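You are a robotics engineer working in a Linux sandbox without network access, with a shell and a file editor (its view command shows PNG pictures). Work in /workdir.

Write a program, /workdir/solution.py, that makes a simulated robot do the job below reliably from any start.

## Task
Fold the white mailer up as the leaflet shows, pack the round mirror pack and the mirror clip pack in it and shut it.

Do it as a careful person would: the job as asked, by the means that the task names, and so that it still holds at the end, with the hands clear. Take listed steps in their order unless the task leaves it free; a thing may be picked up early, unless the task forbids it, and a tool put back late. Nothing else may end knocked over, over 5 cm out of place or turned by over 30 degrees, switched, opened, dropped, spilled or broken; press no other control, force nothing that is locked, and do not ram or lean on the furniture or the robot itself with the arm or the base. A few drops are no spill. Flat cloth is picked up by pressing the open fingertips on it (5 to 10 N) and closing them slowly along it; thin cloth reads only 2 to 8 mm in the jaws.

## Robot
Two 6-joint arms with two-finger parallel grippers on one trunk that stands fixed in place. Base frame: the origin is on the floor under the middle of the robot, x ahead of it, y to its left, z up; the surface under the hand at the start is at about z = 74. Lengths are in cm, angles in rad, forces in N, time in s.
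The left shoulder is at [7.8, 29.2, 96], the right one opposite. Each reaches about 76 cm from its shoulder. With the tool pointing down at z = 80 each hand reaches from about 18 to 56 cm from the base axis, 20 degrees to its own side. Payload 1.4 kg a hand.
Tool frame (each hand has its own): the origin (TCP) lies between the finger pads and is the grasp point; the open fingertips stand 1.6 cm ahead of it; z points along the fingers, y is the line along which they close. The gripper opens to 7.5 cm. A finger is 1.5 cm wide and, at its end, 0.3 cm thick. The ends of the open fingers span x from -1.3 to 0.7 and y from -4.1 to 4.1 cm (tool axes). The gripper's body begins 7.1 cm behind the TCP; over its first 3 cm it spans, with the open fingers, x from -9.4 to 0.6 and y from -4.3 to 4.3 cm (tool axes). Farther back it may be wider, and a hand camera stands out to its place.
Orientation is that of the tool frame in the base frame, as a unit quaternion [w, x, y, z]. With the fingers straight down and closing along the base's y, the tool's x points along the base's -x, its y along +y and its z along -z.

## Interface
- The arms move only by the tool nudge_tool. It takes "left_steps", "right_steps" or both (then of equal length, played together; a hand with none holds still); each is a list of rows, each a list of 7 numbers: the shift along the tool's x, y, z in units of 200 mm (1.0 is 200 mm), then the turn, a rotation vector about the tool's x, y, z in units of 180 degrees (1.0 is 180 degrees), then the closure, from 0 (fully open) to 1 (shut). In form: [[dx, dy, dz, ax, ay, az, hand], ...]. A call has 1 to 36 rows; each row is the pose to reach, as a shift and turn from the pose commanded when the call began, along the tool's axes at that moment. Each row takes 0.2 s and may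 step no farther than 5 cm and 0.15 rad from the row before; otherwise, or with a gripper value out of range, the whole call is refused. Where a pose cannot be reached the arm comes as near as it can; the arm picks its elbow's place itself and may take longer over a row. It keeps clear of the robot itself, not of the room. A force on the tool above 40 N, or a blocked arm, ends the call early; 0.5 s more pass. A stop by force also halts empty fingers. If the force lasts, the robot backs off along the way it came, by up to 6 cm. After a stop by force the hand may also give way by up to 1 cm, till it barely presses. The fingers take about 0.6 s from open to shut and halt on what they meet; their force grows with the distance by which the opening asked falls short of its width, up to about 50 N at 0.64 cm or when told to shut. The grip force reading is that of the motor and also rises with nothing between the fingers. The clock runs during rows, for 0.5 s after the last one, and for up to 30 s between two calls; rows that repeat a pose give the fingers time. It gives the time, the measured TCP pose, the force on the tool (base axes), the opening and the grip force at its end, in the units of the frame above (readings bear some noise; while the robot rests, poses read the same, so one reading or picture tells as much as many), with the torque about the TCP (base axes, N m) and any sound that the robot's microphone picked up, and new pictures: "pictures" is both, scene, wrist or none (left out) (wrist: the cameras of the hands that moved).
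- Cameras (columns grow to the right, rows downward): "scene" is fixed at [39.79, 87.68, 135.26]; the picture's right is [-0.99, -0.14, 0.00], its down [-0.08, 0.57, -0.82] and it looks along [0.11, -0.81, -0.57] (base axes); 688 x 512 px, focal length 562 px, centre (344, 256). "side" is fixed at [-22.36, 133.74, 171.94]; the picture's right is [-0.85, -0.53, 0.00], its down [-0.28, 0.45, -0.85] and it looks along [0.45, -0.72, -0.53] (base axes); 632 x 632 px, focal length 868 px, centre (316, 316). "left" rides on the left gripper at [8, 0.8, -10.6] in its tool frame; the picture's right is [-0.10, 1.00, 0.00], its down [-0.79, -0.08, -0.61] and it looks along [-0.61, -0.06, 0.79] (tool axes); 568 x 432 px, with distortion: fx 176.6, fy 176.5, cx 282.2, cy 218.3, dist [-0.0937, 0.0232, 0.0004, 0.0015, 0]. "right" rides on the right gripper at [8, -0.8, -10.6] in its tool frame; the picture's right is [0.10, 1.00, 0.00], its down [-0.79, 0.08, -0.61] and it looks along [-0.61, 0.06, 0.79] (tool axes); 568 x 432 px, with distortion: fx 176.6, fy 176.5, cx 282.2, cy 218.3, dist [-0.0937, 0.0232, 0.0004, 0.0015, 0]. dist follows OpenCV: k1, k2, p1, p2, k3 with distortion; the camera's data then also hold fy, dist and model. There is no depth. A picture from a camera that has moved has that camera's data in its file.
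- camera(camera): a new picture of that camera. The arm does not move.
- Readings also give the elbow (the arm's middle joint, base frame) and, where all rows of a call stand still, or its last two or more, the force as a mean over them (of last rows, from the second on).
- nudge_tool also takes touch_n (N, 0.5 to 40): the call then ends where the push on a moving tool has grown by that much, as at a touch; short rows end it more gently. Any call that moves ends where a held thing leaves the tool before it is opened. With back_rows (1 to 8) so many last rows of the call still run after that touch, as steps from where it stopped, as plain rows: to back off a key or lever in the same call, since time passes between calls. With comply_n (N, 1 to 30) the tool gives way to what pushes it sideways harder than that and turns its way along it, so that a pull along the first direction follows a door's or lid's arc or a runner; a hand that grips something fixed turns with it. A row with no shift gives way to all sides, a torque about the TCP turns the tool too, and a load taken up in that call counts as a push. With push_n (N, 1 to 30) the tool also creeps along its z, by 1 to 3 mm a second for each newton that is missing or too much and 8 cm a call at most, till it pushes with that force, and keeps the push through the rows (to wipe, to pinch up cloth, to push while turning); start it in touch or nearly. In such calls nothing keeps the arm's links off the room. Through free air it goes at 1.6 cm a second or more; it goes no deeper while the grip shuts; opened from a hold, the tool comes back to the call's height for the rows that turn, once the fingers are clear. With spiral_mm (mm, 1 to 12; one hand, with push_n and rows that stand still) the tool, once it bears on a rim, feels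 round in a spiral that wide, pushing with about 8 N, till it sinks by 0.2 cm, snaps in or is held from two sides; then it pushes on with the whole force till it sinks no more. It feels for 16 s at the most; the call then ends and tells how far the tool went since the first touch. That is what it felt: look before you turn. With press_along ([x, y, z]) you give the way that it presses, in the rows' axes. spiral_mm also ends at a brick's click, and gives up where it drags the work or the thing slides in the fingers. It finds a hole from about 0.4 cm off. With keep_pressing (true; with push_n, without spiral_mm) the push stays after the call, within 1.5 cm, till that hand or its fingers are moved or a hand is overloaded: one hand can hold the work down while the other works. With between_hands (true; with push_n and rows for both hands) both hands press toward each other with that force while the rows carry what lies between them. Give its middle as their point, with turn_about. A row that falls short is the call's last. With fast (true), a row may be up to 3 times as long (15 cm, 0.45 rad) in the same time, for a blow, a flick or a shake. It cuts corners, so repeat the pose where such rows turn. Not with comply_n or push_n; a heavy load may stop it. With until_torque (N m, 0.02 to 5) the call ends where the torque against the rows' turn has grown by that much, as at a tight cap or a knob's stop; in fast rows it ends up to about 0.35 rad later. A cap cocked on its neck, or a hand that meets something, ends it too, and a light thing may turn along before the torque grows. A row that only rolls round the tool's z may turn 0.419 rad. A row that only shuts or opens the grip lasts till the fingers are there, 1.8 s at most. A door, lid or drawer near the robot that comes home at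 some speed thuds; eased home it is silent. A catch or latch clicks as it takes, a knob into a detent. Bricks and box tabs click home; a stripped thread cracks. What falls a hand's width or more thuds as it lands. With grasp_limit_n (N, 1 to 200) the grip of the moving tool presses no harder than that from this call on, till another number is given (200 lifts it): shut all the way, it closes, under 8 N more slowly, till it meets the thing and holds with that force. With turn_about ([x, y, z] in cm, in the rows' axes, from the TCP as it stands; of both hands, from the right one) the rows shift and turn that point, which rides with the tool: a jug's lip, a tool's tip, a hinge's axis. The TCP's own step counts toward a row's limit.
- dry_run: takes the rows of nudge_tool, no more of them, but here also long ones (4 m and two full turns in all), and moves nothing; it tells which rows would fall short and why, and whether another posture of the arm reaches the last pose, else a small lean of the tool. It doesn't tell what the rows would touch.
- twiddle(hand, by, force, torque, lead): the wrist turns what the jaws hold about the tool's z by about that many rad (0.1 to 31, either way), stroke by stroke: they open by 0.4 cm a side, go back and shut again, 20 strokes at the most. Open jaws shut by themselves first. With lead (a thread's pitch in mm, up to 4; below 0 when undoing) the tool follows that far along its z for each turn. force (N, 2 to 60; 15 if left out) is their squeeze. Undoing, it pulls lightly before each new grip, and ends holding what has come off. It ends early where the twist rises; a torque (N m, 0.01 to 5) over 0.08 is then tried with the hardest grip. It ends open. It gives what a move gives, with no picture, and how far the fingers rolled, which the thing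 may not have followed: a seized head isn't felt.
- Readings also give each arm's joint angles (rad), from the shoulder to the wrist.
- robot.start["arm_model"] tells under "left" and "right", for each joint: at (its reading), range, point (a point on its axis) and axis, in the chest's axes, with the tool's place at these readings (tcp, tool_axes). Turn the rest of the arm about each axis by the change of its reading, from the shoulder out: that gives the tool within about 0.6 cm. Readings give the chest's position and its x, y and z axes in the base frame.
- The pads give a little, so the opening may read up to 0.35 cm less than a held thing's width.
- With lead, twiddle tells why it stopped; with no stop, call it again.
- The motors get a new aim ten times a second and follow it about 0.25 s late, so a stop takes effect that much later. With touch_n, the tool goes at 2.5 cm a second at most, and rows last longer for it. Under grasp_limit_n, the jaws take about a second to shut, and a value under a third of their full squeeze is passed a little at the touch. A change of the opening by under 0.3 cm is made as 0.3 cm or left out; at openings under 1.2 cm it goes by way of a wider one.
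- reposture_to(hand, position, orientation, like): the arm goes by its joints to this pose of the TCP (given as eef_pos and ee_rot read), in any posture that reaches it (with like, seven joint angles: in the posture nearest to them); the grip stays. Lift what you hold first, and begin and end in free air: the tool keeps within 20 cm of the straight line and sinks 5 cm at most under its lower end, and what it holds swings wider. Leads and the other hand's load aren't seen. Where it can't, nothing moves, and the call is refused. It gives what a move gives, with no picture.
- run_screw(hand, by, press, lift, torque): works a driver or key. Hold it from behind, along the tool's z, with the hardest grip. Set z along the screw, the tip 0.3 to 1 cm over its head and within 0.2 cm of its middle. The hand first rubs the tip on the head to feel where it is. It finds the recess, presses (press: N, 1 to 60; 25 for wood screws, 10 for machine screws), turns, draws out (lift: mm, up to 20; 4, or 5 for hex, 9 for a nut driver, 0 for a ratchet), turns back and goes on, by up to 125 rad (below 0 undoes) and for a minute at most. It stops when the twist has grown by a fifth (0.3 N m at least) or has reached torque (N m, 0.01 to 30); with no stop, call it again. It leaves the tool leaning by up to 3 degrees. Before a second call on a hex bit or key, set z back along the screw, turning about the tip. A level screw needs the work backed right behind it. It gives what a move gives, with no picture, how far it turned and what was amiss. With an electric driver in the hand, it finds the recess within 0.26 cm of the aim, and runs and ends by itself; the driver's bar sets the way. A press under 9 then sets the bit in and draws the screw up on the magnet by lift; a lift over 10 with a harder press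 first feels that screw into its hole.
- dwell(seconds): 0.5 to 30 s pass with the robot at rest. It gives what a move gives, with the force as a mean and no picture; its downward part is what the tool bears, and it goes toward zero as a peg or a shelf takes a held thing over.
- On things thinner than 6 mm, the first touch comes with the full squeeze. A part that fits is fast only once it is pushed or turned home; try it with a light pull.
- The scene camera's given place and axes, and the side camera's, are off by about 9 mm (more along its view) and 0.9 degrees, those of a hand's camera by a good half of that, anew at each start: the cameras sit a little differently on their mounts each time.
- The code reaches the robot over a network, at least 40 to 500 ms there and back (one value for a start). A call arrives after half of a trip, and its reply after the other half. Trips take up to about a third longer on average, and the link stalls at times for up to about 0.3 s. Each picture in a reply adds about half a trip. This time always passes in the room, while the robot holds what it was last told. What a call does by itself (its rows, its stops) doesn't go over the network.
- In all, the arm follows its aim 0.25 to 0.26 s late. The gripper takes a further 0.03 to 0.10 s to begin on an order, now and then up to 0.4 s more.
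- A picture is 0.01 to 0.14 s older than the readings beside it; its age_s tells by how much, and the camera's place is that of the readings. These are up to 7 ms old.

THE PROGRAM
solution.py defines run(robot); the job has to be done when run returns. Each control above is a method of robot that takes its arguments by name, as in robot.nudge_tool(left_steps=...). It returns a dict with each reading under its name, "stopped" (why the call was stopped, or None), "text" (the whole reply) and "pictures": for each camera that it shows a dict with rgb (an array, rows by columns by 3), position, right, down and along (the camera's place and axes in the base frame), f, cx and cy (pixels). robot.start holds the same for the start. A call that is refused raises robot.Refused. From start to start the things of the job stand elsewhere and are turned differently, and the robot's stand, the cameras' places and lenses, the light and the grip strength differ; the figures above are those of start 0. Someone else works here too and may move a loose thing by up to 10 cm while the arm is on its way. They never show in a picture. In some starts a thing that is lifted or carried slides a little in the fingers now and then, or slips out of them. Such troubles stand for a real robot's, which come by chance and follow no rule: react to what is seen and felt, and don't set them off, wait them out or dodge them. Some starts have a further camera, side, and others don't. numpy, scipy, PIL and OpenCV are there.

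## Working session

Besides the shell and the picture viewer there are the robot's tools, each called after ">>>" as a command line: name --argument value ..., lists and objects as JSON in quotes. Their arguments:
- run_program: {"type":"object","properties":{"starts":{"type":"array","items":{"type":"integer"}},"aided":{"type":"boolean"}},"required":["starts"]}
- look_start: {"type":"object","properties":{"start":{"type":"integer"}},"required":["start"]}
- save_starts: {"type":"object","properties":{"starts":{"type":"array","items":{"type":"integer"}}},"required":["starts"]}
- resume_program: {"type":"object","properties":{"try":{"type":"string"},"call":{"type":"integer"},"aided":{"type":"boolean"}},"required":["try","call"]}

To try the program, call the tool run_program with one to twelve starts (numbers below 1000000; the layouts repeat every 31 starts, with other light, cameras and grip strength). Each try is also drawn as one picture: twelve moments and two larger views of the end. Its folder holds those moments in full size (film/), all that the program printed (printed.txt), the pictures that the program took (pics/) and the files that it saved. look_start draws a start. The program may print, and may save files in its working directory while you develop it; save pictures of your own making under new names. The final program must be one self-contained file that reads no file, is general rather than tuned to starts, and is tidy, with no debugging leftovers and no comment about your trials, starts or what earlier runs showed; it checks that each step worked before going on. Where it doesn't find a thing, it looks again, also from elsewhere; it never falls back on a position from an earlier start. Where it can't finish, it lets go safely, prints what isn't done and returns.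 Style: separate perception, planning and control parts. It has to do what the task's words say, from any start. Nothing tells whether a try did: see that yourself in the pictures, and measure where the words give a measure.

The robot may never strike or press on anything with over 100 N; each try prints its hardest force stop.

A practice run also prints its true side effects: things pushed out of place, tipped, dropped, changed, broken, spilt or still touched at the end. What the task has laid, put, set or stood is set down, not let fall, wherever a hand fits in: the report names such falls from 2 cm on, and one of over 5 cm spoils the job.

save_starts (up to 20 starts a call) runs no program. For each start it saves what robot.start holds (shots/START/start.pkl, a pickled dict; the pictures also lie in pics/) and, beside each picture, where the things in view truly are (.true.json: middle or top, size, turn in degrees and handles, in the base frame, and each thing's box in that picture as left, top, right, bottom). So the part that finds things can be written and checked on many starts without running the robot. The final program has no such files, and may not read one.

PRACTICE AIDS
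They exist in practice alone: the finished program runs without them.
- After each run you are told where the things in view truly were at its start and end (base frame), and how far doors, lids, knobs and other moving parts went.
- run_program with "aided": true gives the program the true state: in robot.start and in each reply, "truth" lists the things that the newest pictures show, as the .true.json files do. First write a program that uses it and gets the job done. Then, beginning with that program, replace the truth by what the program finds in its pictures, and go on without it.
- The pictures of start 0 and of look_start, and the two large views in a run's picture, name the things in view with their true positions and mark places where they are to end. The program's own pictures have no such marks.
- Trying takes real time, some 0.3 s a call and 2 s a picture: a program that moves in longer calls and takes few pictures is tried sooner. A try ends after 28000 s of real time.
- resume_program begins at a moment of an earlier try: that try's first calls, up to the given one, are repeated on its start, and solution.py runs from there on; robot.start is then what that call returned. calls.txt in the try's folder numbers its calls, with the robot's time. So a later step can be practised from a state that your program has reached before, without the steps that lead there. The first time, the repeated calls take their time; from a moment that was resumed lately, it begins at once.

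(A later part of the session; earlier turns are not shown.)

```bash
cd /workdir && cat src/1_*.py src/2_*.py
```

```text
"""Folds a mailer from its flat blank, packs the two mirror packs in it and shuts it.

Lengths are in cm, forces in N, torques in N m and angles in degrees (arm joints in rad).
The mailer's frame has its origin on the table under the middle of its floor, x toward the lid,
y to the left and z up. The parts of this file: geometry, models, perception, planning, control
and the job itself.
"""
import re
from collections import Counter, namedtuple
from copy import copy
from dataclasses import dataclass, field, replace

import cv2
import numpy as np
from scipy.ndimage import map_coordinates
from scipy.optimize import least_squares
from scipy.spatial.transform import Rotation


class Trouble(Exception):
    """A motion was cut short or could not be made; the step may be tried again."""


class GiveUp(Exception):
    """The job cannot be finished."""


# ======================================================================================
# Geometry
# ======================================================================================

EX, EY, UP = np.eye(3)
ZERO = np.zeros(3)
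HANDS = ('left', 'right')
SIGN = {'left': 1, 'right': -1}
OTHER = {'left': 'right', 'right': 'left'}


def vec(*values):
    return np.array(values, float)


def cross(a, b):
    return np.stack([a[..., 1] * b[..., 2] - a[..., 2] * b[..., 1],
                     a[..., 2] * b[..., 0] - a[..., 0] * b[..., 2],
                     a[..., 0] * b[..., 1] - a[..., 1] * b[..., 0]], -1)


def from_rotvec(v):
    return cv2.Rodrigues(np.asarray(v, float))[0]


def to_rotvec(R):
    return Rotation.from_matrix(R).as_rotvec()


def turn(axis, degrees):
    return from_rotvec(np.radians(degrees) * axis)


def pose(R=np.eye(3), p=ZERO):
    M = np.eye(4)
    M[:3, :3], M[:3, 3] = R, p
    return M


def inverse(M):
    return pose(M[:3, :3].T, -M[:3, :3].T @ M[:3, 3])


def apply(M, points):
    return np.asarray(points, float) @ M[:3, :3].T + M[:3, 3]


def twist(x):
    """The pose given by a rotation vector and a shift."""
    return pose(from_rotvec(x[:3]), x[3:6])


def planar(x, y, heading, z=0.0):
    return pose(turn(UP, heading), (x, y, z))


def heading_of(M):
    return np.degrees(np.arctan2(M[1, 0], M[0, 0]))


def wrap(degrees, period=360):
    return (degrees + period / 2) % period - period / 2


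def placing(point, p, R):
    """The pose with orientation R that brings its own `point` to p."""
    return pose(R, np.asarray(p, float) - R @ np.asarray(point, float))


def between(A, B, share, point):
    """The pose part way from A to B; `point` moves on a straight line."""
    R = A[:3, :3] @ from_rotvec(share * to_rotvec(A[:3, :3].T @ B[:3, :3]))
    return placing(point, (1 - share) * apply(A, point) + share * apply(B, point), R)


def gap(A, B):
    """Distance (cm) and angle (rad) between two poses."""
    return np.linalg.norm(A[:3, 3] - B[:3, 3]), np.linalg.norm(to_rotvec(A[:3, :3].T @ B[:3, :3]))


# ======================================================================================
# Models: the mailer, the packs, the gripper and the arm
# ======================================================================================

TABLE = 74.0                    # height of the table; the calibration refines it
CARD = 0.3                      # thickness of the board
HALF_DEPTH = 6.65               # floor: middle to the front and back creases
HALF_WIDTH = 10.83              # floor: middle to the side creases
WALL = 6.65                     # height of a wall's panel
LID_CREASE, TUCK_CREASE, TUCK_END = 13.37, 26.32, 32.5
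WING_CREASE, WING_END = 9.72, 15.35
EAR_CREASE = 10.5
TOP_CREASE, INNER_CREASE, INNER_END = 17.53, 18.21, 24.65

Panel = namedtuple('Panel', 'parent hinge axis outline')


def lay_out_blank():
    """The panels as they lie in the flat blank. Every crease stands at 90 in the shut box."""
    def both_sides(half):
        return half + [(x, -y) for x, y in reversed(half)]

    panels = {
        'floor': (None, (0, 0), EY, both_sides([(HALF_DEPTH, HALF_WIDTH), (-HALF_DEPTH, HALF_WIDTH)])),
        'front': ('floor', (-HALF_DEPTH, 0), EY,
                  both_sides([(-HALF_DEPTH, EAR_CREASE), (-HALF_DEPTH - WALL, EAR_CREASE)])),
        'back': ('floor', (HALF_DEPTH, 0), -EY, both_sides([(LID_CREASE, EAR_CREASE), (HALF_DEPTH, EAR_CREASE)])),
        'lid': ('back', (LID_CREASE, 0), -EY, both_sides([(TUCK_CREASE, WING_CREASE), (LID_CREASE, WING_CREASE)])),
        'tuck': ('lid', (TUCK_CREASE, 0), -EY,
                 both_sides([(TUCK_END, 7), (31.8, 8.4), (30.4, 9.1), (TUCK_CREASE, 9.1)]))}
    ear = [(6.95, EAR_CREASE), (13.05, EAR_CREASE), (12.85, 14.2), (11.5, 16.65), (7.4, 16.65), (6.95, 16.3)]
    wing = [(13.75, WING_CREASE), (25.75, WING_CREASE), (23.7, WING_END), (19, WING_END), (17, 14.1),
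            (15.2, 12.6), (14.2, 11.3)]
    outer = [(-6.75, HALF_WIDTH), (6.75, HALF_WIDTH), (6.75, TOP_CREASE), (-6.75, TOP_CREASE)]
    top = [(-6.35, TOP_CREASE), (6.35, TOP_CREASE), (6.35, INNER_CREASE), (-6.35, INNER_CREASE)]
    inner = [(-6.35, INNER_CREASE), (6.35, INNER_CREASE), (6.1, INNER_END), (-6.1, INNER_END)]
    for side, s in SIGN.items():
        for name, parent, crease, outline in (
                ('front ear', 'front', EAR_CREASE, [(-x, y) for x, y in reversed(ear)]),
                ('back ear', 'back', EAR_CREASE, ear), ('wing', 'lid', WING_CREASE, wing),
                ('outer', 'floor', HALF_WIDTH, outer), ('top', f'{side} outer', TOP_CREASE, top),
                ('inner', f'{side} top', INNER_CREASE, inner)):
            panels[f'{side} {name}'] = (parent, (0, s * crease), s * EX, [(x, s * y) for x, y in outline][::s])
    return {name: Panel(parent, vec(*hinge, CARD / 2), axis, np.array(outline, float))
            for name, (parent, hinge, axis, outline) in panels.items()}


PANELS = lay_out_blank()
CREASES = [name for name in PANELS if name != 'floor']


def panel_frames(angles):
    """For each panel, the map from its place in the flat blank to its place when folded."""
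    frames = {'floor': np.eye(4)}
    for name in CREASES:
        panel = PANELS[name]
        R = turn(panel.axis, angles.get(name, 0))
        frames[name] = frames[panel.parent] @ pose(R, panel.hinge - R @ panel.hinge)
    return frames


def carried_by(name):
    """A panel and all that hang on it."""
    return [name] + [n for child in CREASES if PANELS[child].parent == name for n in carried_by(child)]


def within(name, points, margin=0.0):
    """Which points of the blank's plane lie in a panel's (convex) outline."""
    corners = PANELS[name].outline
    along = np.roll(corners, -1, 0) - corners
    outward = np.c_[along[:, 1], -along[:, 0]] / np.linalg.norm(along, axis=1)[:, None]
    return (points[..., :2] @ outward.T < (corners * outward).sum(1) + margin).all(-1)


def for_side(angles, side):
    swap = OTHER if side == 'right' else {}
    return {' '.join(swap.get(word, word) for word in name.split()): angle for name, angle in angles.items()}


@dataclass
class Mailer:
    frame: np.ndarray
    angles: dict = field(default_factory=lambda: dict.fromkeys(CREASES, 0.0))

    def __getitem__(self, crease):
        return self.angles[crease]

    def folded(self, changes):
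        return Mailer(self.frame, {**self.angles, **changes})

    def shifted(self, x, y, heading):
        return Mailer(self.frame @ planar(x, y, heading), self.angles)

    def for_side(self, side):
        """The mailer as a routine for the left side has to see it to work on this side."""
        return Mailer(self.frame, for_side(self.angles, side))


Pack = namedtuple('Pack', 'name size colour hand')
PACKS = (Pack('round mirror pack', (5.8, 5.8, 2.1), 'teal', 'left'),
         Pack('mirror clip pack', (8.4, 4.4, 2.0), 'orange', 'right'))

SPAN = 7.5                       # widest opening of the jaws
TIP = vec(-0.3, 0, 1.6)          # middle of the fingertips in the tool frame
DOWN = np.diag([-1.0, 1.0, -1.0])


def block(near, far, counts):
    """Points that fill the solid between two rectangles, each given as (x0, x1, y0, y1, z)."""
    return np.array([(x, y, c[4]) for c in np.linspace(near, far, counts[2])
                     for x in np.linspace(c[0], c[1], counts[0]) for y in np.linspace(c[2], c[3], counts[1])])


FINGER = block((-1.05, 0.45, 0, 0.3, 1.6), (-7, 0.7, 0, 2.6, -7.1), (7, 3, 18))
HOUSING = (block((-9.4, 0.8, -5.5, 5.5, -7.1), (-9.4, 0.8, -5.5, 5.5, -10.1), (4, 5, 2)),
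           block((-7.8, -1, -3.4, 3.4, -10), (-7.8, -1, -3.4, 3.4, -24), (3, 3, 6)))
CAMERA_ARM = block((-2, 10.5, -2.2, 2.2, -10), (-2, 10.5, -2.2, 2.2, -13.5), (5, 2, 2))


def fingers(opening):
    """The finger on the tool's +y side and the one on its -y side."""
    finger = FINGER + opening / 2 * EY
    return finger, finger * (1, -1, 1)


class Arm:
    """Kinematics of one arm, with its calibration and the softness of its joints."""

    JOINTS = [0, 1, 3, 4, 5, 6]
    STIFFNESS = vec(80, 80, 80, 10, 10, 10)             # N m / rad
    DRIFT = vec(-0.0008, 0.0025, 0.003, 0, 0.001, 0)    # rad, where a joint rests off its aim
    LINK_WEIGHTS = vec(1.2, 1.2, 0.8, 1.0) * 0.0981     # N m per cm of lever
    # Expected size of the errors: joint zeros, camera mount, arm base and sag under gravity.
    SPREAD = np.r_[[0.03] * 6, [0.008] * 3, [0.4] * 3, 0.002, 0.004, 0.004, [0.15] * 3, 0.002, 0.002, 0.008, 0.003]

    def __init__(self, model, chest, mount):
        self.home = np.array(model['at'])[self.JOINTS]
        self.low, self.high = np.array(model['range'])[self.JOINTS].T
        self.points = np.array(model['point'])[self.JOINTS] + chest
        axes = np.array(model['axis'])[self.JOINTS]
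        self.axes = axes / np.linalg.norm(axes, axis=1)[:, None]
        self.tool = pose(Rotation.from_matrix(np.array(model['tool_axes']).T).as_matrix(), model['tcp'] + chest)
        self.mount = mount
        self.errors = np.zeros(len(self.SPREAD))

    def chain(self, q):
        """The tool's pose as the robot reads it, and a point and the axis of each joint."""
        R, p = np.eye(3), ZERO
        points, axes = np.empty((6, 3)), np.empty((6, 3))
        for i in range(6):
            points[i], axes[i] = R @ self.points[i] + p, R @ self.axes[i]
            R = R @ from_rotvec(self.axes[i] * (q[i] - self.home[i]))
            p = points[i] - R @ self.points[i]
        return pose(R, p) @ self.tool, points, axes

    def gravity(self, q):
        M, P, A = self.chain(q)
        centres = np.array([(P[1] + P[2]) / 2, (P[2] + P[3]) / 2, P[4], apply(M, (-4.4, 0, -11))])
        return np.array([self.LINK_WEIGHTS[j - 1:] @ (cross(centres[j - 1:] - P[j], -UP) @ A[j])
                         for j in range(1, 5)])

    def true_chain(self, q, errors=None):
        """As chain, but where the tool really is."""
        errors = self.errors if errors is None else errors
        M, points, axes = self.chain(q + errors[:6] + np.r_[0, errors[18:] * self.gravity(q), 0])
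        return twist(errors[12:18]) @ M, points, axes

    def camera(self, q, errors=None):
        errors = self.errors if errors is None else errors
        return self.true_chain(q, errors)[0] @ self.mount @ twist(errors[6:12])

    def solve(self, goal, q, true=True):
        """Joint angles near q that bring the tool to a pose, and the remaining error (about cm)."""
        weights, margin = vec(1, 1, 1, 20, 20, 20), 0.04 if true else 0.0
        for _ in range(30):
            M, points, axes = self.true_chain(q) if true else self.chain(q)
            error = np.r_[goal[:3, 3] - M[:3, 3], to_rotvec(goal[:3, :3] @ M[:3, :3].T)] * weights
            if np.abs(error).max() < 0.004:
                break
            J = np.vstack([cross(axes, M[:3, 3] - points).T, axes.T]) * weights[:, None]
            step = np.linalg.solve(J.T @ J + 0.5 * np.eye(6), J.T @ error)
            blocked = ((q <= self.low + margin) & (step < 0)) | ((q >= self.high - margin) & (step > 0))
            if blocked.any():
                J[:, blocked] = 0
                step = np.linalg.solve(J.T @ J + 0.5 * np.eye(6), J.T @ error)
            step *= 0.4 / max(0.4, np.abs(step).max())
            q = np.clip(q + step, self.low + margin, self.high - margin)
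        return q, np.linalg.norm(error)

    def reaches(self, goal, q):
        """Whether the tool gets to a pose with the elbow still bent."""
        q, miss = self.solve(goal, q)
        joints = self.chain(q)[1]
        return miss < 0.05 and np.linalg.norm(joints[3] - joints[1]) < 49.5

    def friction_lag(self, q):
        """How far each joint trails its aim while it moves."""
        P = self.chain(q)[1]
        reach, forearm = np.linalg.norm((P[3] - P[1])[:2]), np.linalg.norm((P[3] - P[2])[:2])
        return vec(0.0068, 0.0075 + 0.0004 * reach, 0.002 + 0.0006 * forearm, 0.0145, 0.015, 0.013)

    def deflection(self, q, wrench):
        """How far the joints' aims must lead for the fingertips to exert a force and a torque."""
        M, points, axes = self.chain(q)
        return (cross(axes, apply(M, TIP) - points) @ wrench[:3] / 100 + axes @ wrench[3:]) / self.STIFFNESS

    def solids(self, q, opening):
        """The arm as a list of convex clouds of points; the last one is the camera's arm."""
        M, joints, _ = self.true_chain(q)
        cube = block((-4, 4, -4, 4, -4), (-4, 4, -4, 4, 4), (2, 2, 2))
        links = [np.vstack([cube + p for p in np.linspace(joints[i], joints[i + 1], 4)]) for i in (1, 2, 3)]
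        return links + [apply(M, part) for part in (*fingers(opening), *HOUSING, CAMERA_ARM)]


# ======================================================================================
# Perception
# ======================================================================================

def camera_pose(picture):
    axes = np.array([picture['right'], picture['down'], picture['along']]).T
    return pose(Rotation.from_matrix(axes).as_matrix(), picture['position'])


class View:
    """A hand camera's picture, where it was taken from, and which pixels the robot hides."""

    def __init__(self, picture, camera, solids):
        self.camera = camera
        self.table_edge = -np.inf       # outlines before the ground nearer than this x are not relied on
        self.focal, self.centre = vec(picture['f'], picture['fy']), vec(picture['cx'], picture['cy'])
        self.distortion = picture['dist']
        red, green, blue = np.log(cv2.GaussianBlur(picture['rgb'].astype(np.float32), (0, 0), 0.7) + 3).transpose(2, 0, 1)
        self.warmth, self.redness, self.shade = red - blue, red - green, (red + green + blue) / 3
        self.shape = self.shade.shape
        hidden = np.zeros(self.shape, np.uint8)
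        for solid in solids:
            uv, ahead = self.project(solid)
            if ahead.sum() > 2:
                cv2.fillConvexPoly(hidden, cv2.convexHull(uv[ahead].astype(np.int32)), 1)
        self.clear = cv2.dilate(hidden, np.ones((9, 9), np.uint8)) == 0
        # Wood is much warmer in colour than white card, in light and in shadow alike.
< truncated lines 349-495 >
...round_x > view.table_edge,
                        cut & ((kind == BROWN_CUT) | (beyond > 1 + 1.0 / distance)))
    keep = (visible & ahead & distinct & (beyond > 1 - 0.6 / distance) & view.shows(uv)
            & (np.abs((along * sight).sum(1)) < 0.97) & ((np.abs(squareness) > 0.08) | (kind == SKYLINE)))
    return Edges(panel[keep], point[keep], uv[keep], normal[keep], kind[keep])


def edge_strength(view, edges, offsets):
    """How much like the expected edge the picture looks at offsets along each normal (1: quite)."""
    line = edges.uv[:, None] + offsets[None, :, None] * edges.normal[:, None]
    outside, inside = line + 1.5 * edges.normal[:, None], line - 1.5 * edges.normal[:, None]
    warmer = view.sample(view.warmth, outside) - view.sample(view.warmth, inside)
    lighter = view.sample(view.shade, outside) - view.sample(view.shade, inside)
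    beyond_cut = view.sample(view.shade, line + 3 * edges.normal[:, None]) - view.sample(view.shade, line)
    strength = np.choose(edges.kind[:, None], (np.maximum(warmer / 0.25, -lighter / 0.6),
                                               np.maximum((warmer - 0.5 * lighter) / 0.3, np.minimum(beyond_cut / 0.4, 0.7)),
                                               np.abs(lighter) / 0.25))
    return strength * view.shows(line)


def match_edges(view, edges, reach):
    """The offset of the best edge within `reach` pixels of each expected one, and its strength."""
    offsets = np.arange(-reach - 0.5, reach + 0.6, 0.5)
    strength = edge_strength(view, edges, offsets)
    peak = (strength[:, 1:-1] >= strength[:, :-2]) & (strength[:, 1:-1] >= strength[:, 2:])
    merit = np.minimum(strength[:, 1:-1], 1.2) * peak * (1 - 0.4 * (offsets[1:-1] / reach) ** 2)
    rows, best = np.arange(len(merit)), merit.argmax(1) + 1
    before, at, after = (strength[rows, best + k] for k in (-1, 0, 1))
    shift = np.clip(0.5 * (before - after) / np.minimum(before - 2 * at + after, -1e-6), -0.5, 0.5)
    return offsets[best] + 0.5 * shift, at * peak[rows, best - 1]


def refine(views, mailer, slack, reaches, camera_slack=(0.004, 0.12), place_slack=(3.0, 10.0)):
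    """Fits the mailer's place, the creases in `slack` and the cameras' poses to the edges seen.

    The slacks are the expected errors. The views' cameras are corrected in place."""
    spread = np.r_[place_slack[0], place_slack[0], place_slack[1], [slack.get(c, 1e-3) for c in CREASES],
                   np.tile(np.repeat(camera_slack, 3), len(views))]
    first_camera, moved = 3 + len(CREASES), np.zeros(len(spread))
    for reach in reaches:
        frames = world_frames(mailer)[1:]
        hinges = np.array([apply(F, PANELS[c].hinge) for F, c in zip(frames, CREASES)])
        axes = np.array([F[:3, :3] @ PANELS[c].axis for F, c in zip(frames, CREASES)])
        rows, misses = [], []
        for k, view in enumerate(views):
            edges = expected_edges(view, mailer)
            offset, strength = match_edges(view, edges, reach)
            slope = np.stack([((view.project(edges.point + 0.01 * e)[0] - edges.uv) * edges.normal).sum(1) / 0.01
                              for e in np.eye(3)], 1)
            J = np.zeros((len(slope), len(spread)))
            J[:, :2] = slope @ mailer.frame[:3, :2]
            J[:, 2] = np.radians(cross(edges.point - mailer.frame[:3, 3], slope)[:, 2])
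            J[:, 3:first_camera] = np.radians(
                (cross(edges.point[:, None] - hinges, slope[:, None]) * axes).sum(2)) * CARRIES[edges.panel]
            J[:, first_camera + 6 * k:first_camera + 6 * k + 6] = -np.c_[
                cross(edges.point - view.camera[:3, 3], slope) @ view.camera[:3, :3], slope @ view.camera[:3, :3]]
            rows.append(J[strength > 0.45])
            misses.append(offset[strength > 0.45])
        J, miss, step = np.vstack(rows), np.concatenate(misses), np.zeros(len(spread))
        for scale in np.geomspace(reach, max(0.6, reach / 6), 6):
            weight = 1 / (1 + ((miss - J @ step) / scale) ** 2) ** 2 / 1.5 ** 2
            step = np.linalg.solve(J.T @ (J * weight[:, None]) + np.diag(spread ** -2.0),
                                   J.T @ (weight * miss) - moved / spread ** 2)
        moved += step
        mailer = mailer.shifted(*step[:3]).folded({c: mailer[c] + d for c, d in zip(CREASES, step[3:])})
        for k, view in enumerate(views):
            view.camera = view.camera @ twist(step[first_camera + 6 * k:])
    return mailer


def edges_found(views, mailer, panels=None, tolerance=1.5):
    """The kind of each expected edge point, and whether the views show it."""
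    kinds, found = [], []
    for view in views:
        edges = expected_edges(view, mailer, panels)
        offset, strength = match_edges(view, edges, 3)
        kinds.append(edges.kind)
        found.append((strength > 0.45) & (np.abs(offset) < tolerance))
    return np.concatenate(kinds), np.concatenate(found)


def is_seen(views, mailer, share):
    found = edges_found(views, mailer)[1]
    return found.sum() > max(70, share * len(found))


def locate_camera(view, blank, reaches=(24, 16, 10, 6, 3, 3)):
    """Corrects a view's camera against the flat blank; tells whether that worked."""
    refine([view], blank, {}, reaches, camera_slack=(0.2, 6.0), place_slack=(1e-4, 1e-4))
    return is_seen([view], blank, 0.6)


def sight_blank(view, guess=None):
    """The camera's pose in the flat blank's frame, or None."""
    camera = view.camera
    for search in [False] * (guess is not None) + [True]:
        blank = find_blank(view, TABLE) if search else guess
        found = locate_camera(view, blank)
        located, view.camera = view.camera, camera
        if found:
            return inverse(blank.frame) @ located
    return None


def guess_blank(views):
    """The flat blank's place as far as the uncalibrated cameras tell it, or None."""
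    for view in views:
        camera = sight_blank(view)
        if camera is not None:
            frame = view.camera @ inverse(camera)
            return Mailer(planar(*frame[:2, 3], heading_of(frame), TABLE))
    return None


def calibrate(arms, sightings, blank):
    """Fits the arms' errors and the blank's place to sightings (hand, joints, camera in the blank's frame).

    Gives the blank, and how far from it each sighting still puts it."""
    size = len(Arm.SPREAD)
    spread = np.r_[Arm.SPREAD, Arm.SPREAD, 5, 5, 15, 0.1]

    def split(x):
        return {'left': x[:size], 'right': x[size:2 * size]}, blank.frame @ planar(*x[2 * size:])

    def misfit(x):
        errors, frame = split(x * spread)
        off = [inverse(arms[hand].camera(q, errors[hand])) @ frame @ camera for hand, q, camera in sightings]
        return np.r_[np.ravel([np.r_[E[:3, 3] / 0.08, cv2.Rodrigues(E[:3, :3])[0][:, 0] / 0.005] for E in off]), x]

    fit = least_squares(misfit, np.zeros(len(spread)), loss='soft_l1', max_nfev=40)
    errors, frame = split(fit.x * spread)
    for hand in HANDS:
        arms[hand].errors = errors[hand]
    return Mailer(frame), [gap(frame, arms[hand].camera(q) @ inverse(camera))[0] for hand, q, camera in sightings]


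# ---- Following the mailer while it is folded -----------------------------------------------

CREASE_RANGES = {'front': (0, 100), 'back': (0, 92), 'lid': (-40, 92), 'tuck': (0, 96), 'ear': (-48, 92),
                 'wing': (0, 112), 'outer': (0, 92), 'inner': (0, 160)}


def evidence(views, mailer):
    """How well the views bear the mailer out; an outline before the table counts most."""
    kinds, found = edges_found(views, mailer, tolerance=2.5)
    return np.where(kinds == SKYLINE, np.where(found, 1, -1), np.where(found, 0.8, -0.4)).sum()


def scan_crease(views, mailer, crease):
    """The mailer with the angle at a crease that the views bear out best; in doubt it stays."""
    def guess(angle):
        if crease.endswith('inner'):    # the narrow wall top shares the inner wall's bend
            return mailer.folded({crease: angle / 2, PANELS[crease].parent: angle / 2})
        return mailer.folded({crease: angle, **({'lid': mailer['lid'] + mailer['back'] - angle} if crease == 'back' else {})})

    low, high = CREASE_RANGES[crease.split()[-1]]
    other = max(map(guess, range(low, high + 1, 4)), key=lambda m: evidence(views, m))
    return other if evidence(views, other) > evidence(views, mailer) + 8 else mailer


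def best_fit(views, guesses, slack, reaches=(12, 8, 5, 3, 3), **slacks):
    """The guess that fits the views best once refined, together with the views as corrected for it."""
    trials = [[copy(view) for view in views] for _ in guesses]
    return max(((own, refine(own, guess, slack, reaches, **slacks)) for own, guess in zip(trials, guesses)),
               key=lambda fit: evidence(*fit))


def track(views, mailer, outcome, fixed=()):
    """The mailer as the views show it, or None. The creases in `outcome` may have gone to the angles given there."""
    slack = {crease: 9 if crease in outcome else 4 for crease in CREASES
             if crease not in fixed and not crease.endswith('top')}
    bent = [crease for crease, angle in outcome.items() if abs(angle - mailer[crease]) > 15]
    guesses = [mailer.folded(outcome), mailer][:1 + bool(outcome)]
    fit = best_fit(views, guesses, slack)
    for radius in (3, 6, 9, 12):
        if not is_seen(*fit, 0.65):
            around = [guess.shifted(radius * np.cos(a), radius * np.sin(a), heading) for guess in guesses
                      for a in np.arange(0, 2 * np.pi, 3 / radius) for heading in (-12, 0, 12)]
            fit = best_fit(views, [fit[1], best_fit(views, around, slack, (20, 12, 6))[1]], slack)
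    own, mailer = fit
    for crease in slack:
        found = edges_found(own, mailer, [crease])[1]
        rolled_down = crease.endswith('inner') and mailer[crease.replace('inner', 'outer')] > 78
        if (crease in bent or found.sum() < 0.3 * len(found) - 3) and not rolled_down:
            mailer = scan_crease(own, mailer, crease)
    own, mailer = best_fit(views, [mailer], slack)
    plausible = {crease: np.clip(mailer[crease], *CREASE_RANGES[crease.split()[-1]]) for crease in slack}
    return mailer.folded(plausible) if is_seen(own, mailer, 0.6) else None


# ---- The table's edge, free places and the packs -------------------------------------------

def find_table_edge(views, blank):
    """The x of the table's near edge: the last line before the blank on which the views show a step."""
    table, steps = blank.frame[2, 3], [[] for _ in GRID_X]
    bare = ~footprint(blank.frame, GRID, 1.5)
    for view in views:
        uv, ahead = view.project(np.dstack([GRID, np.full(GRID_X.shape, table)]))
        seen = ahead & view.shows(uv) & bare & (np.abs(GRID_Y - view.camera[1, 3]) < 40)
        looks = np.stack([view.sample(image, uv) for image in (view.shade, view.warmth, view.redness)], -1)
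        for i in range(1, len(GRID_X) - 1):
            steps[i].append(np.abs(looks[i + 1] - looks[i - 1]).sum(-1)[seen[i + 1] & seen[i - 1]])
    steps = [np.concatenate(row or [[]]) for row in steps]
    strength = np.array([np.percentile(row, 30) if len(row) > 40 else 0 for row in steps])
    lines = (strength > 0.15) & (strength >= np.roll(strength, -1)) & (GRID_X[:, 0] < blank.frame[0, 3] - WALL)
    return GRID_X[lines, 0].max(initial=0)


def free_ground(views, table, edge):
    """Map over GRID of the bare table top."""
    seen, _, wood = np.sum([from_above(view, table) for view in views], axis=0)
    return (wood > 0.4 * seen) & (GRID_X > edge)


BEARINGS = np.array([(np.cos(a), np.sin(a)) for a in np.radians(np.arange(0, 360, 15))])
Sighting = namedtuple('Sighting', 'frame misfit share')


def pack_corners(pack):
    return block(*((-pack.size[0] / 2, pack.size[0] / 2, -pack.size[1] / 2, pack.size[1] / 2, z)
                   for z in (0, pack.size[2])), (2, 2, 2))


def pack_blobs(view, pack):
    """The pixels of each patch that has a pack's colour, with the label on it; the largest first."""
    redder = view.redness - view.wood_redness
    depth = -0.13 - redder if pack.colour == 'teal' else 1.3 * np.minimum(redder, (view.warmth - view.wood_warmth) / 2)
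    depth = depth * view.clear * (view.shade > view.wood_shade - 2.2)
    count, patches = cv2.connectedComponents(cv2.dilate((depth > 0.09).astype(np.uint8), np.ones((3, 3), np.uint8)))
    whites = cv2.connectedComponents((view.whiteness > -0.5).astype(np.uint8) * view.clear * (depth < 0.09))[1]
    sizes, blobs = np.bincount(whites.ravel()), []
    for k in np.flatnonzero(np.bincount(patches[depth > 0.28], minlength=count) > 12):
        patch = (patches == k) & (depth > 0.09)
        beside = np.unique(whites[cv2.dilate(patch.astype(np.uint8), np.ones((7, 7), np.uint8)) > 0])
        label = np.isin(whites, beside[sizes[beside] < 2.5 * patch.sum()])
        blobs.append(np.argwhere(patch | cv2.dilate(label.astype(np.uint8), np.ones((2, 2), np.uint8)))[:, ::-1])
    return sorted(blobs, key=len, reverse=True)[:4]


def fit_pack(view, pack, blob, level, hidden):
    """Lays the pack's outline round a blob. Where it is hidden, the outline may reach beyond the blob."""
    corners, extent = pack_corners(pack), (blob @ BEARINGS.T).max(0) + 0.2
    middle = view.onto_plane(blob.mean(0), level + pack.size[2] / 2)
    scale = np.linalg.norm(middle - view.camera[:3, 3]) / view.focal[0]

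    def outline(x):
        points = apply(planar(*x, level), corners)
        reach = view.project(points)[0] @ BEARINGS.T
        return (reach.max(0) - extent) * scale, points[reach.argmax(0)]

    def misfit(x):
        excess, points = outline(x)
        return excess * np.where((excess > 0) & hidden(points), 0.05, 1)

    starts = sorted((vec(*middle[:2], a) for a in range(0, 180, 15)), key=lambda x: np.abs(misfit(x)).sum())
    fit = min((least_squares(misfit, x, loss='soft_l1', f_scale=0.15, x_scale=(1, 1, 15), max_nfev=20)
               for x in starts[:4]), key=lambda fit: fit.cost)
    return Sighting(planar(*fit.x, level), np.abs(fit.fun).mean(), 1 - hidden(outline(fit.x)[1]).mean())


def find_pack(views, pack, mailer):
    """The best sighting of a pack, on the table or on the mailer, or None."""
    frames, best = world_frames(mailer), (np.inf, None)
    for view in views:
        eye = view.camera[:3, 3]

        def hidden(points):
            return ~view.shows(view.project(points)[0]) | (first_hit(frames, eye, points + 0.4 * UP, 0) < 0.99)

        for blob in pack_blobs(view, pack):
            spot = view.onto_plane(blob.mean(0), mailer.frame[2, 3] + 1)
            in_tray = within('floor', apply(inverse(mailer.frame), spot))
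            sighting = fit_pack(view, pack, blob, mailer.frame[2, 3] + CARD * in_tray, hidden)
            distance = np.linalg.norm(spot - eye)
            doubt = sighting.misfit + distance / 100 + 1.5 * (1 - sighting.share)
            if sighting.misfit < 0.1 + distance / 150 and sighting.share > 0.3 and distance < 75 and doubt < best[0]:
                best = (doubt, sighting)
    return best[1]
```

```bash
cd /workdir && sed -n 25,180p src/2_*.py
```

```text
            uv, ahead = self.project(solid)
            if ahead.sum() > 2:
                cv2.fillConvexPoly(hidden, cv2.convexHull(uv[ahead].astype(np.int32)), 1)
        self.clear = cv2.dilate(hidden, np.ones((9, 9), np.uint8)) == 0
        # Wood is much warmer in colour than white card, in light and in shadow alike.
        lit = self.clear & (self.shade > np.percentile(self.shade[self.clear], 60) - 0.4)
        self.wood_warmth = np.median(self.warmth[lit & (self.warmth > np.percentile(self.warmth[lit], 92) - 0.22)])
        wood = lit & (np.abs(self.warmth - self.wood_warmth) < 0.08)
        self.wood_redness, self.wood_shade = np.median(self.redness[wood]), np.median(self.shade[wood])
        self.whiteness = np.clip((self.wood_warmth - 0.25 - self.warmth) / 0.12, -1, 1) * self.clear

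    def project(self, points):
        """Pixels of base-frame points, and which of them lie well in front of the camera."""
        local = (points - self.camera[:3, 3]) @ self.camera[:3, :3]
        depth = np.maximum(local[..., 2], 0.25 * np.linalg.norm(local[..., :2], axis=-1) + 1e-6)
        x, y = local[..., 0] / depth, local[..., 1] / depth
        k1, k2, p1, p2, k3 = self.distortion
        r = x * x + y * y
        radial = 1 + k1 * r + k2 * r * r + k3 * r ** 3
        bent = np.stack([x * radial + 2 * p1 * x * y + p2 * (r + 2 * x * x),
                         y * radial + p1 * (r + 2 * y * y) + 2 * p2 * x * y], -1)
        return bent * self.focal + self.centre, local[..., 2] >= depth

    def onto_plane(self, uv, z):
        """The point at height z that a pixel shows."""
        matrix = np.array([[self.focal[0], 0, self.centre[0]], [0, self.focal[1], self.centre[1]], [0, 0, 1]])
        x, y = cv2.undistortPoints(np.array([[uv]], float), matrix, np.array(self.distortion))[0, 0]
        ray = self.camera[:3, :3] @ vec(x, y, 1)
        return self.camera[:3, 3] + ray * (z - self.camera[2, 3]) / min(ray[2], -1e-3)

    @staticmethod
    def sample(image, uv):
        return map_coordinates(image, [uv[..., 1], uv[..., 0]], order=1, mode='nearest')

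    def shows(self, uv):
        column, row = np.round(np.moveaxis(uv, -1, 0)).astype(int)
        inside = (row > 1) & (row < self.shape[0] - 2) & (column > 1) & (column < self.shape[1] - 2)
        return inside & self.clear[row * inside, column * inside]


# ---- The table seen from above -------------------------------------------------------

CELL = 0.5
GRID_X, GRID_Y = np.meshgrid(np.arange(0, 100, CELL), np.arange(-75, 75, CELL), indexing='ij')
GRID = np.stack([GRID_X, GRID_Y], -1)


def from_above(view, table):
    """Maps over GRID: seen at all, whiteness, and bare wood."""
    uv, ahead = view.project(np.dstack([GRID, np.full(GRID_X.shape, table)]))
    seen = ahead & view.shows(uv) & (np.linalg.norm(GRID - view.camera[:2, 3], axis=-1) < 65)
    wood = ((np.abs(view.sample(view.warmth, uv) - view.wood_warmth) < 0.22)
            & (np.abs(view.sample(view.redness, uv) - view.wood_redness) < 0.1)
            & (view.sample(view.shade, uv) > view.wood_shade - 0.75))
    return seen, view.sample(view.whiteness, uv) * seen, wood & seen


def footprint(frame, points, margin=0.0):
    """Which table points (x, y) the flat blank covers."""
    local = (points - frame[:2, 3]) @ frame[:2, :2]
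    return np.any([within(name, local, margin) for name in PANELS], axis=0)


def find_blank(view, table):
    """The flat blank's frame, by matching its shape to the white parts of the table."""
    whiteness = from_above(view, table)[1][::2, ::2].astype(np.float32)
    reach = 38
    whiteness = cv2.copyMakeBorder(whiteness, *[reach] * 4, cv2.BORDER_CONSTANT, value=0)
    points = np.stack(np.meshgrid(*[np.arange(-reach, reach + 1.0)] * 2, indexing='ij'), -1)
    best = (-np.inf, None)
    for heading in range(-180, 180, 4):
        inside = footprint(planar(0, 0, heading), points, 0.2).astype(np.uint8)
        template = 2.0 * inside - cv2.dilate(inside, np.ones((9, 9), np.uint8))
        scores = cv2.matchTemplate(whiteness, template.astype(np.float32), cv2.TM_CCORR)
        i, j = np.unravel_index(scores.argmax(), scores.shape)
        if scores[i, j] > best[0]:
            best = (scores[i, j], planar(*GRID[2 * i, 2 * j], heading, table))
    return Mailer(best[1])


# ---- The mailer's edges in a picture ---------------------------------------------------

def sample_outlines():
    """Points along all outlines: panel index, place, outward normal, and whether it is a cut."""
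    rows = []
    for index, (name, panel) in enumerate(PANELS.items()):
        neighbours = [n for n in PANELS if n == panel.parent or PANELS[n].parent == name]
        for a, b in zip(panel.outline, np.roll(panel.outline, -1, 0)):
            length = np.linalg.norm(b - a)
            along = (b - a) / length
            outward = vec(along[1], -along[0])
            for step in np.arange(0.45, length - 0.4, 0.6):
                p = a + step * along
                in_thumb_notch = name == 'front' and p[0] < -13 and abs(p[1]) < 1.4
                on_tab = name.endswith('inner') and abs(p[1]) > 24.5 and 2 < abs(p[0]) < 5
                if not in_thumb_notch and not on_tab:
                    rows.append((index, *p, *outward, not any(within(n, p + 0.1 * outward) for n in neighbours)))
    rows = np.array(rows)
    flat = np.zeros(len(rows))
    return rows[:, 0].astype(int), np.c_[rows[:, 1:3], flat], np.c_[rows[:, 3:5], flat], rows[:, 5] > 0


RIM_PANEL, RIM_POINT, RIM_NORMAL, RIM_CUT = sample_outlines()
CARRIES = np.array([[name in carried_by(crease) for crease in CREASES] for name in PANELS])
SKYLINE, BROWN_CUT, STEP = range(3)     # card before the table, a cut that faces us, card before card
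Edges = namedtuple('Edges', 'panel point uv normal kind')


def world_frames(mailer):
    return mailer.frame @ np.array(list(panel_frames(mailer.angles).values()))


def first_hit(frames, eye, points, skip):
    """Where the rays from the eye to the points first meet a panel, as a share of their length."""
    nearest = np.full(len(points), np.inf)
    for index, name in enumerate(PANELS):
        to_panel = inverse(frames[index])
        origin, rays = apply(to_panel, eye), (points - eye) @ frames[index][:3, :3]
        share = (CARD / 2 - origin[2]) / np.where(np.abs(rays[:, 2]) < 1e-9, 1e-9, rays[:, 2])
        hit = (share > 0) & (skip != index) & within(name, origin + share[:, None] * rays, 0.1)
        nearest = np.where(hit, np.minimum(nearest, share), nearest)
    return nearest


def expected_edges(view, mailer, panels=None):
    """The edges that a view should show of the mailer."""
    chosen = np.ones(len(RIM_PANEL), bool) if panels is None else np.isin(
        RIM_PANEL, [list(PANELS).index(name) for name in panels])
    panel, cut = RIM_PANEL[chosen], RIM_CUT[chosen]
    frames, eye = world_frames(mailer), view.camera[:3, 3]
    R = frames[panel, :3, :3]
    middle = np.einsum('nij,nj->ni', R, RIM_POINT[chosen] + CARD / 2 * UP) + frames[panel, :3, 3]
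    outward, sight = np.einsum('nij,nj->ni', R, RIM_NORMAL[chosen]), eye - middle
    distance = np.linalg.norm(sight, axis=1)
    sight /= distance[:, None]
    squareness = (sight * R[:, :, 2]).sum(1)
    face = R[:, :, 2] * np.sign(squareness)[:, None]
    point = middle + CARD / 2 * face
    along = cross(face, outward)
    across = cross(along, sight) * np.sign((cross(along, sight) * outward).sum(1))[:, None]
    across /= np.linalg.norm(across, axis=1)[:, None] + 1e-9
    band = np.maximum((sight * outward).sum(1), 0) * CARD
    visible = first_hit(frames, eye, point - 0.15 * outward, panel) > 1 - 0.25 / distance
    beyond = first_hit(frames, eye, point + (band + 0.35)[:, None] * across, panel)
    kind = np.where(np.isinf(beyond), SKYLINE, np.where(cut & (band > 0.12), BROWN_CUT, STEP))
    point = np.where(((kind == SKYLINE) & (band > 0))[:, None], middle, point)
    uv, ahead = view.project(point)
    tangent = view.project(point + 0.05 * along)[0] - uv
    normal = np.c_[-tangent[:, 1], tangent[:, 0]] / (np.linalg.norm(tangent, axis=1)[:, None] + 1e-9)
    normal *= np.sign(((view.project(point + 0.05 * across)[0] - uv) * normal).sum(1))[:, None]
    ground_x = eye[0] + sight[:, 0] * (mailer.frame[2, 3] - eye[2]) / np.maximum(sight[:, 2], 1e-3)
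    distinct = np.where(kind == SKYLINE, ground_x > view.table_edge,
                        cut & ((kind == BROWN_CUT) | (beyond > 1 + 1.0 / distance)))
    keep = (visible & ahead & distinct & (beyond > 1 - 0.6 / distance) & view.shows(uv)
            & (np.abs((along * sight).sum(1)) < 0.97) & ((np.abs(squareness) > 0.08) | (kind == SKYLINE)))
    return Edges(panel[keep], point[keep], uv[keep], normal[keep], kind[keep])
```

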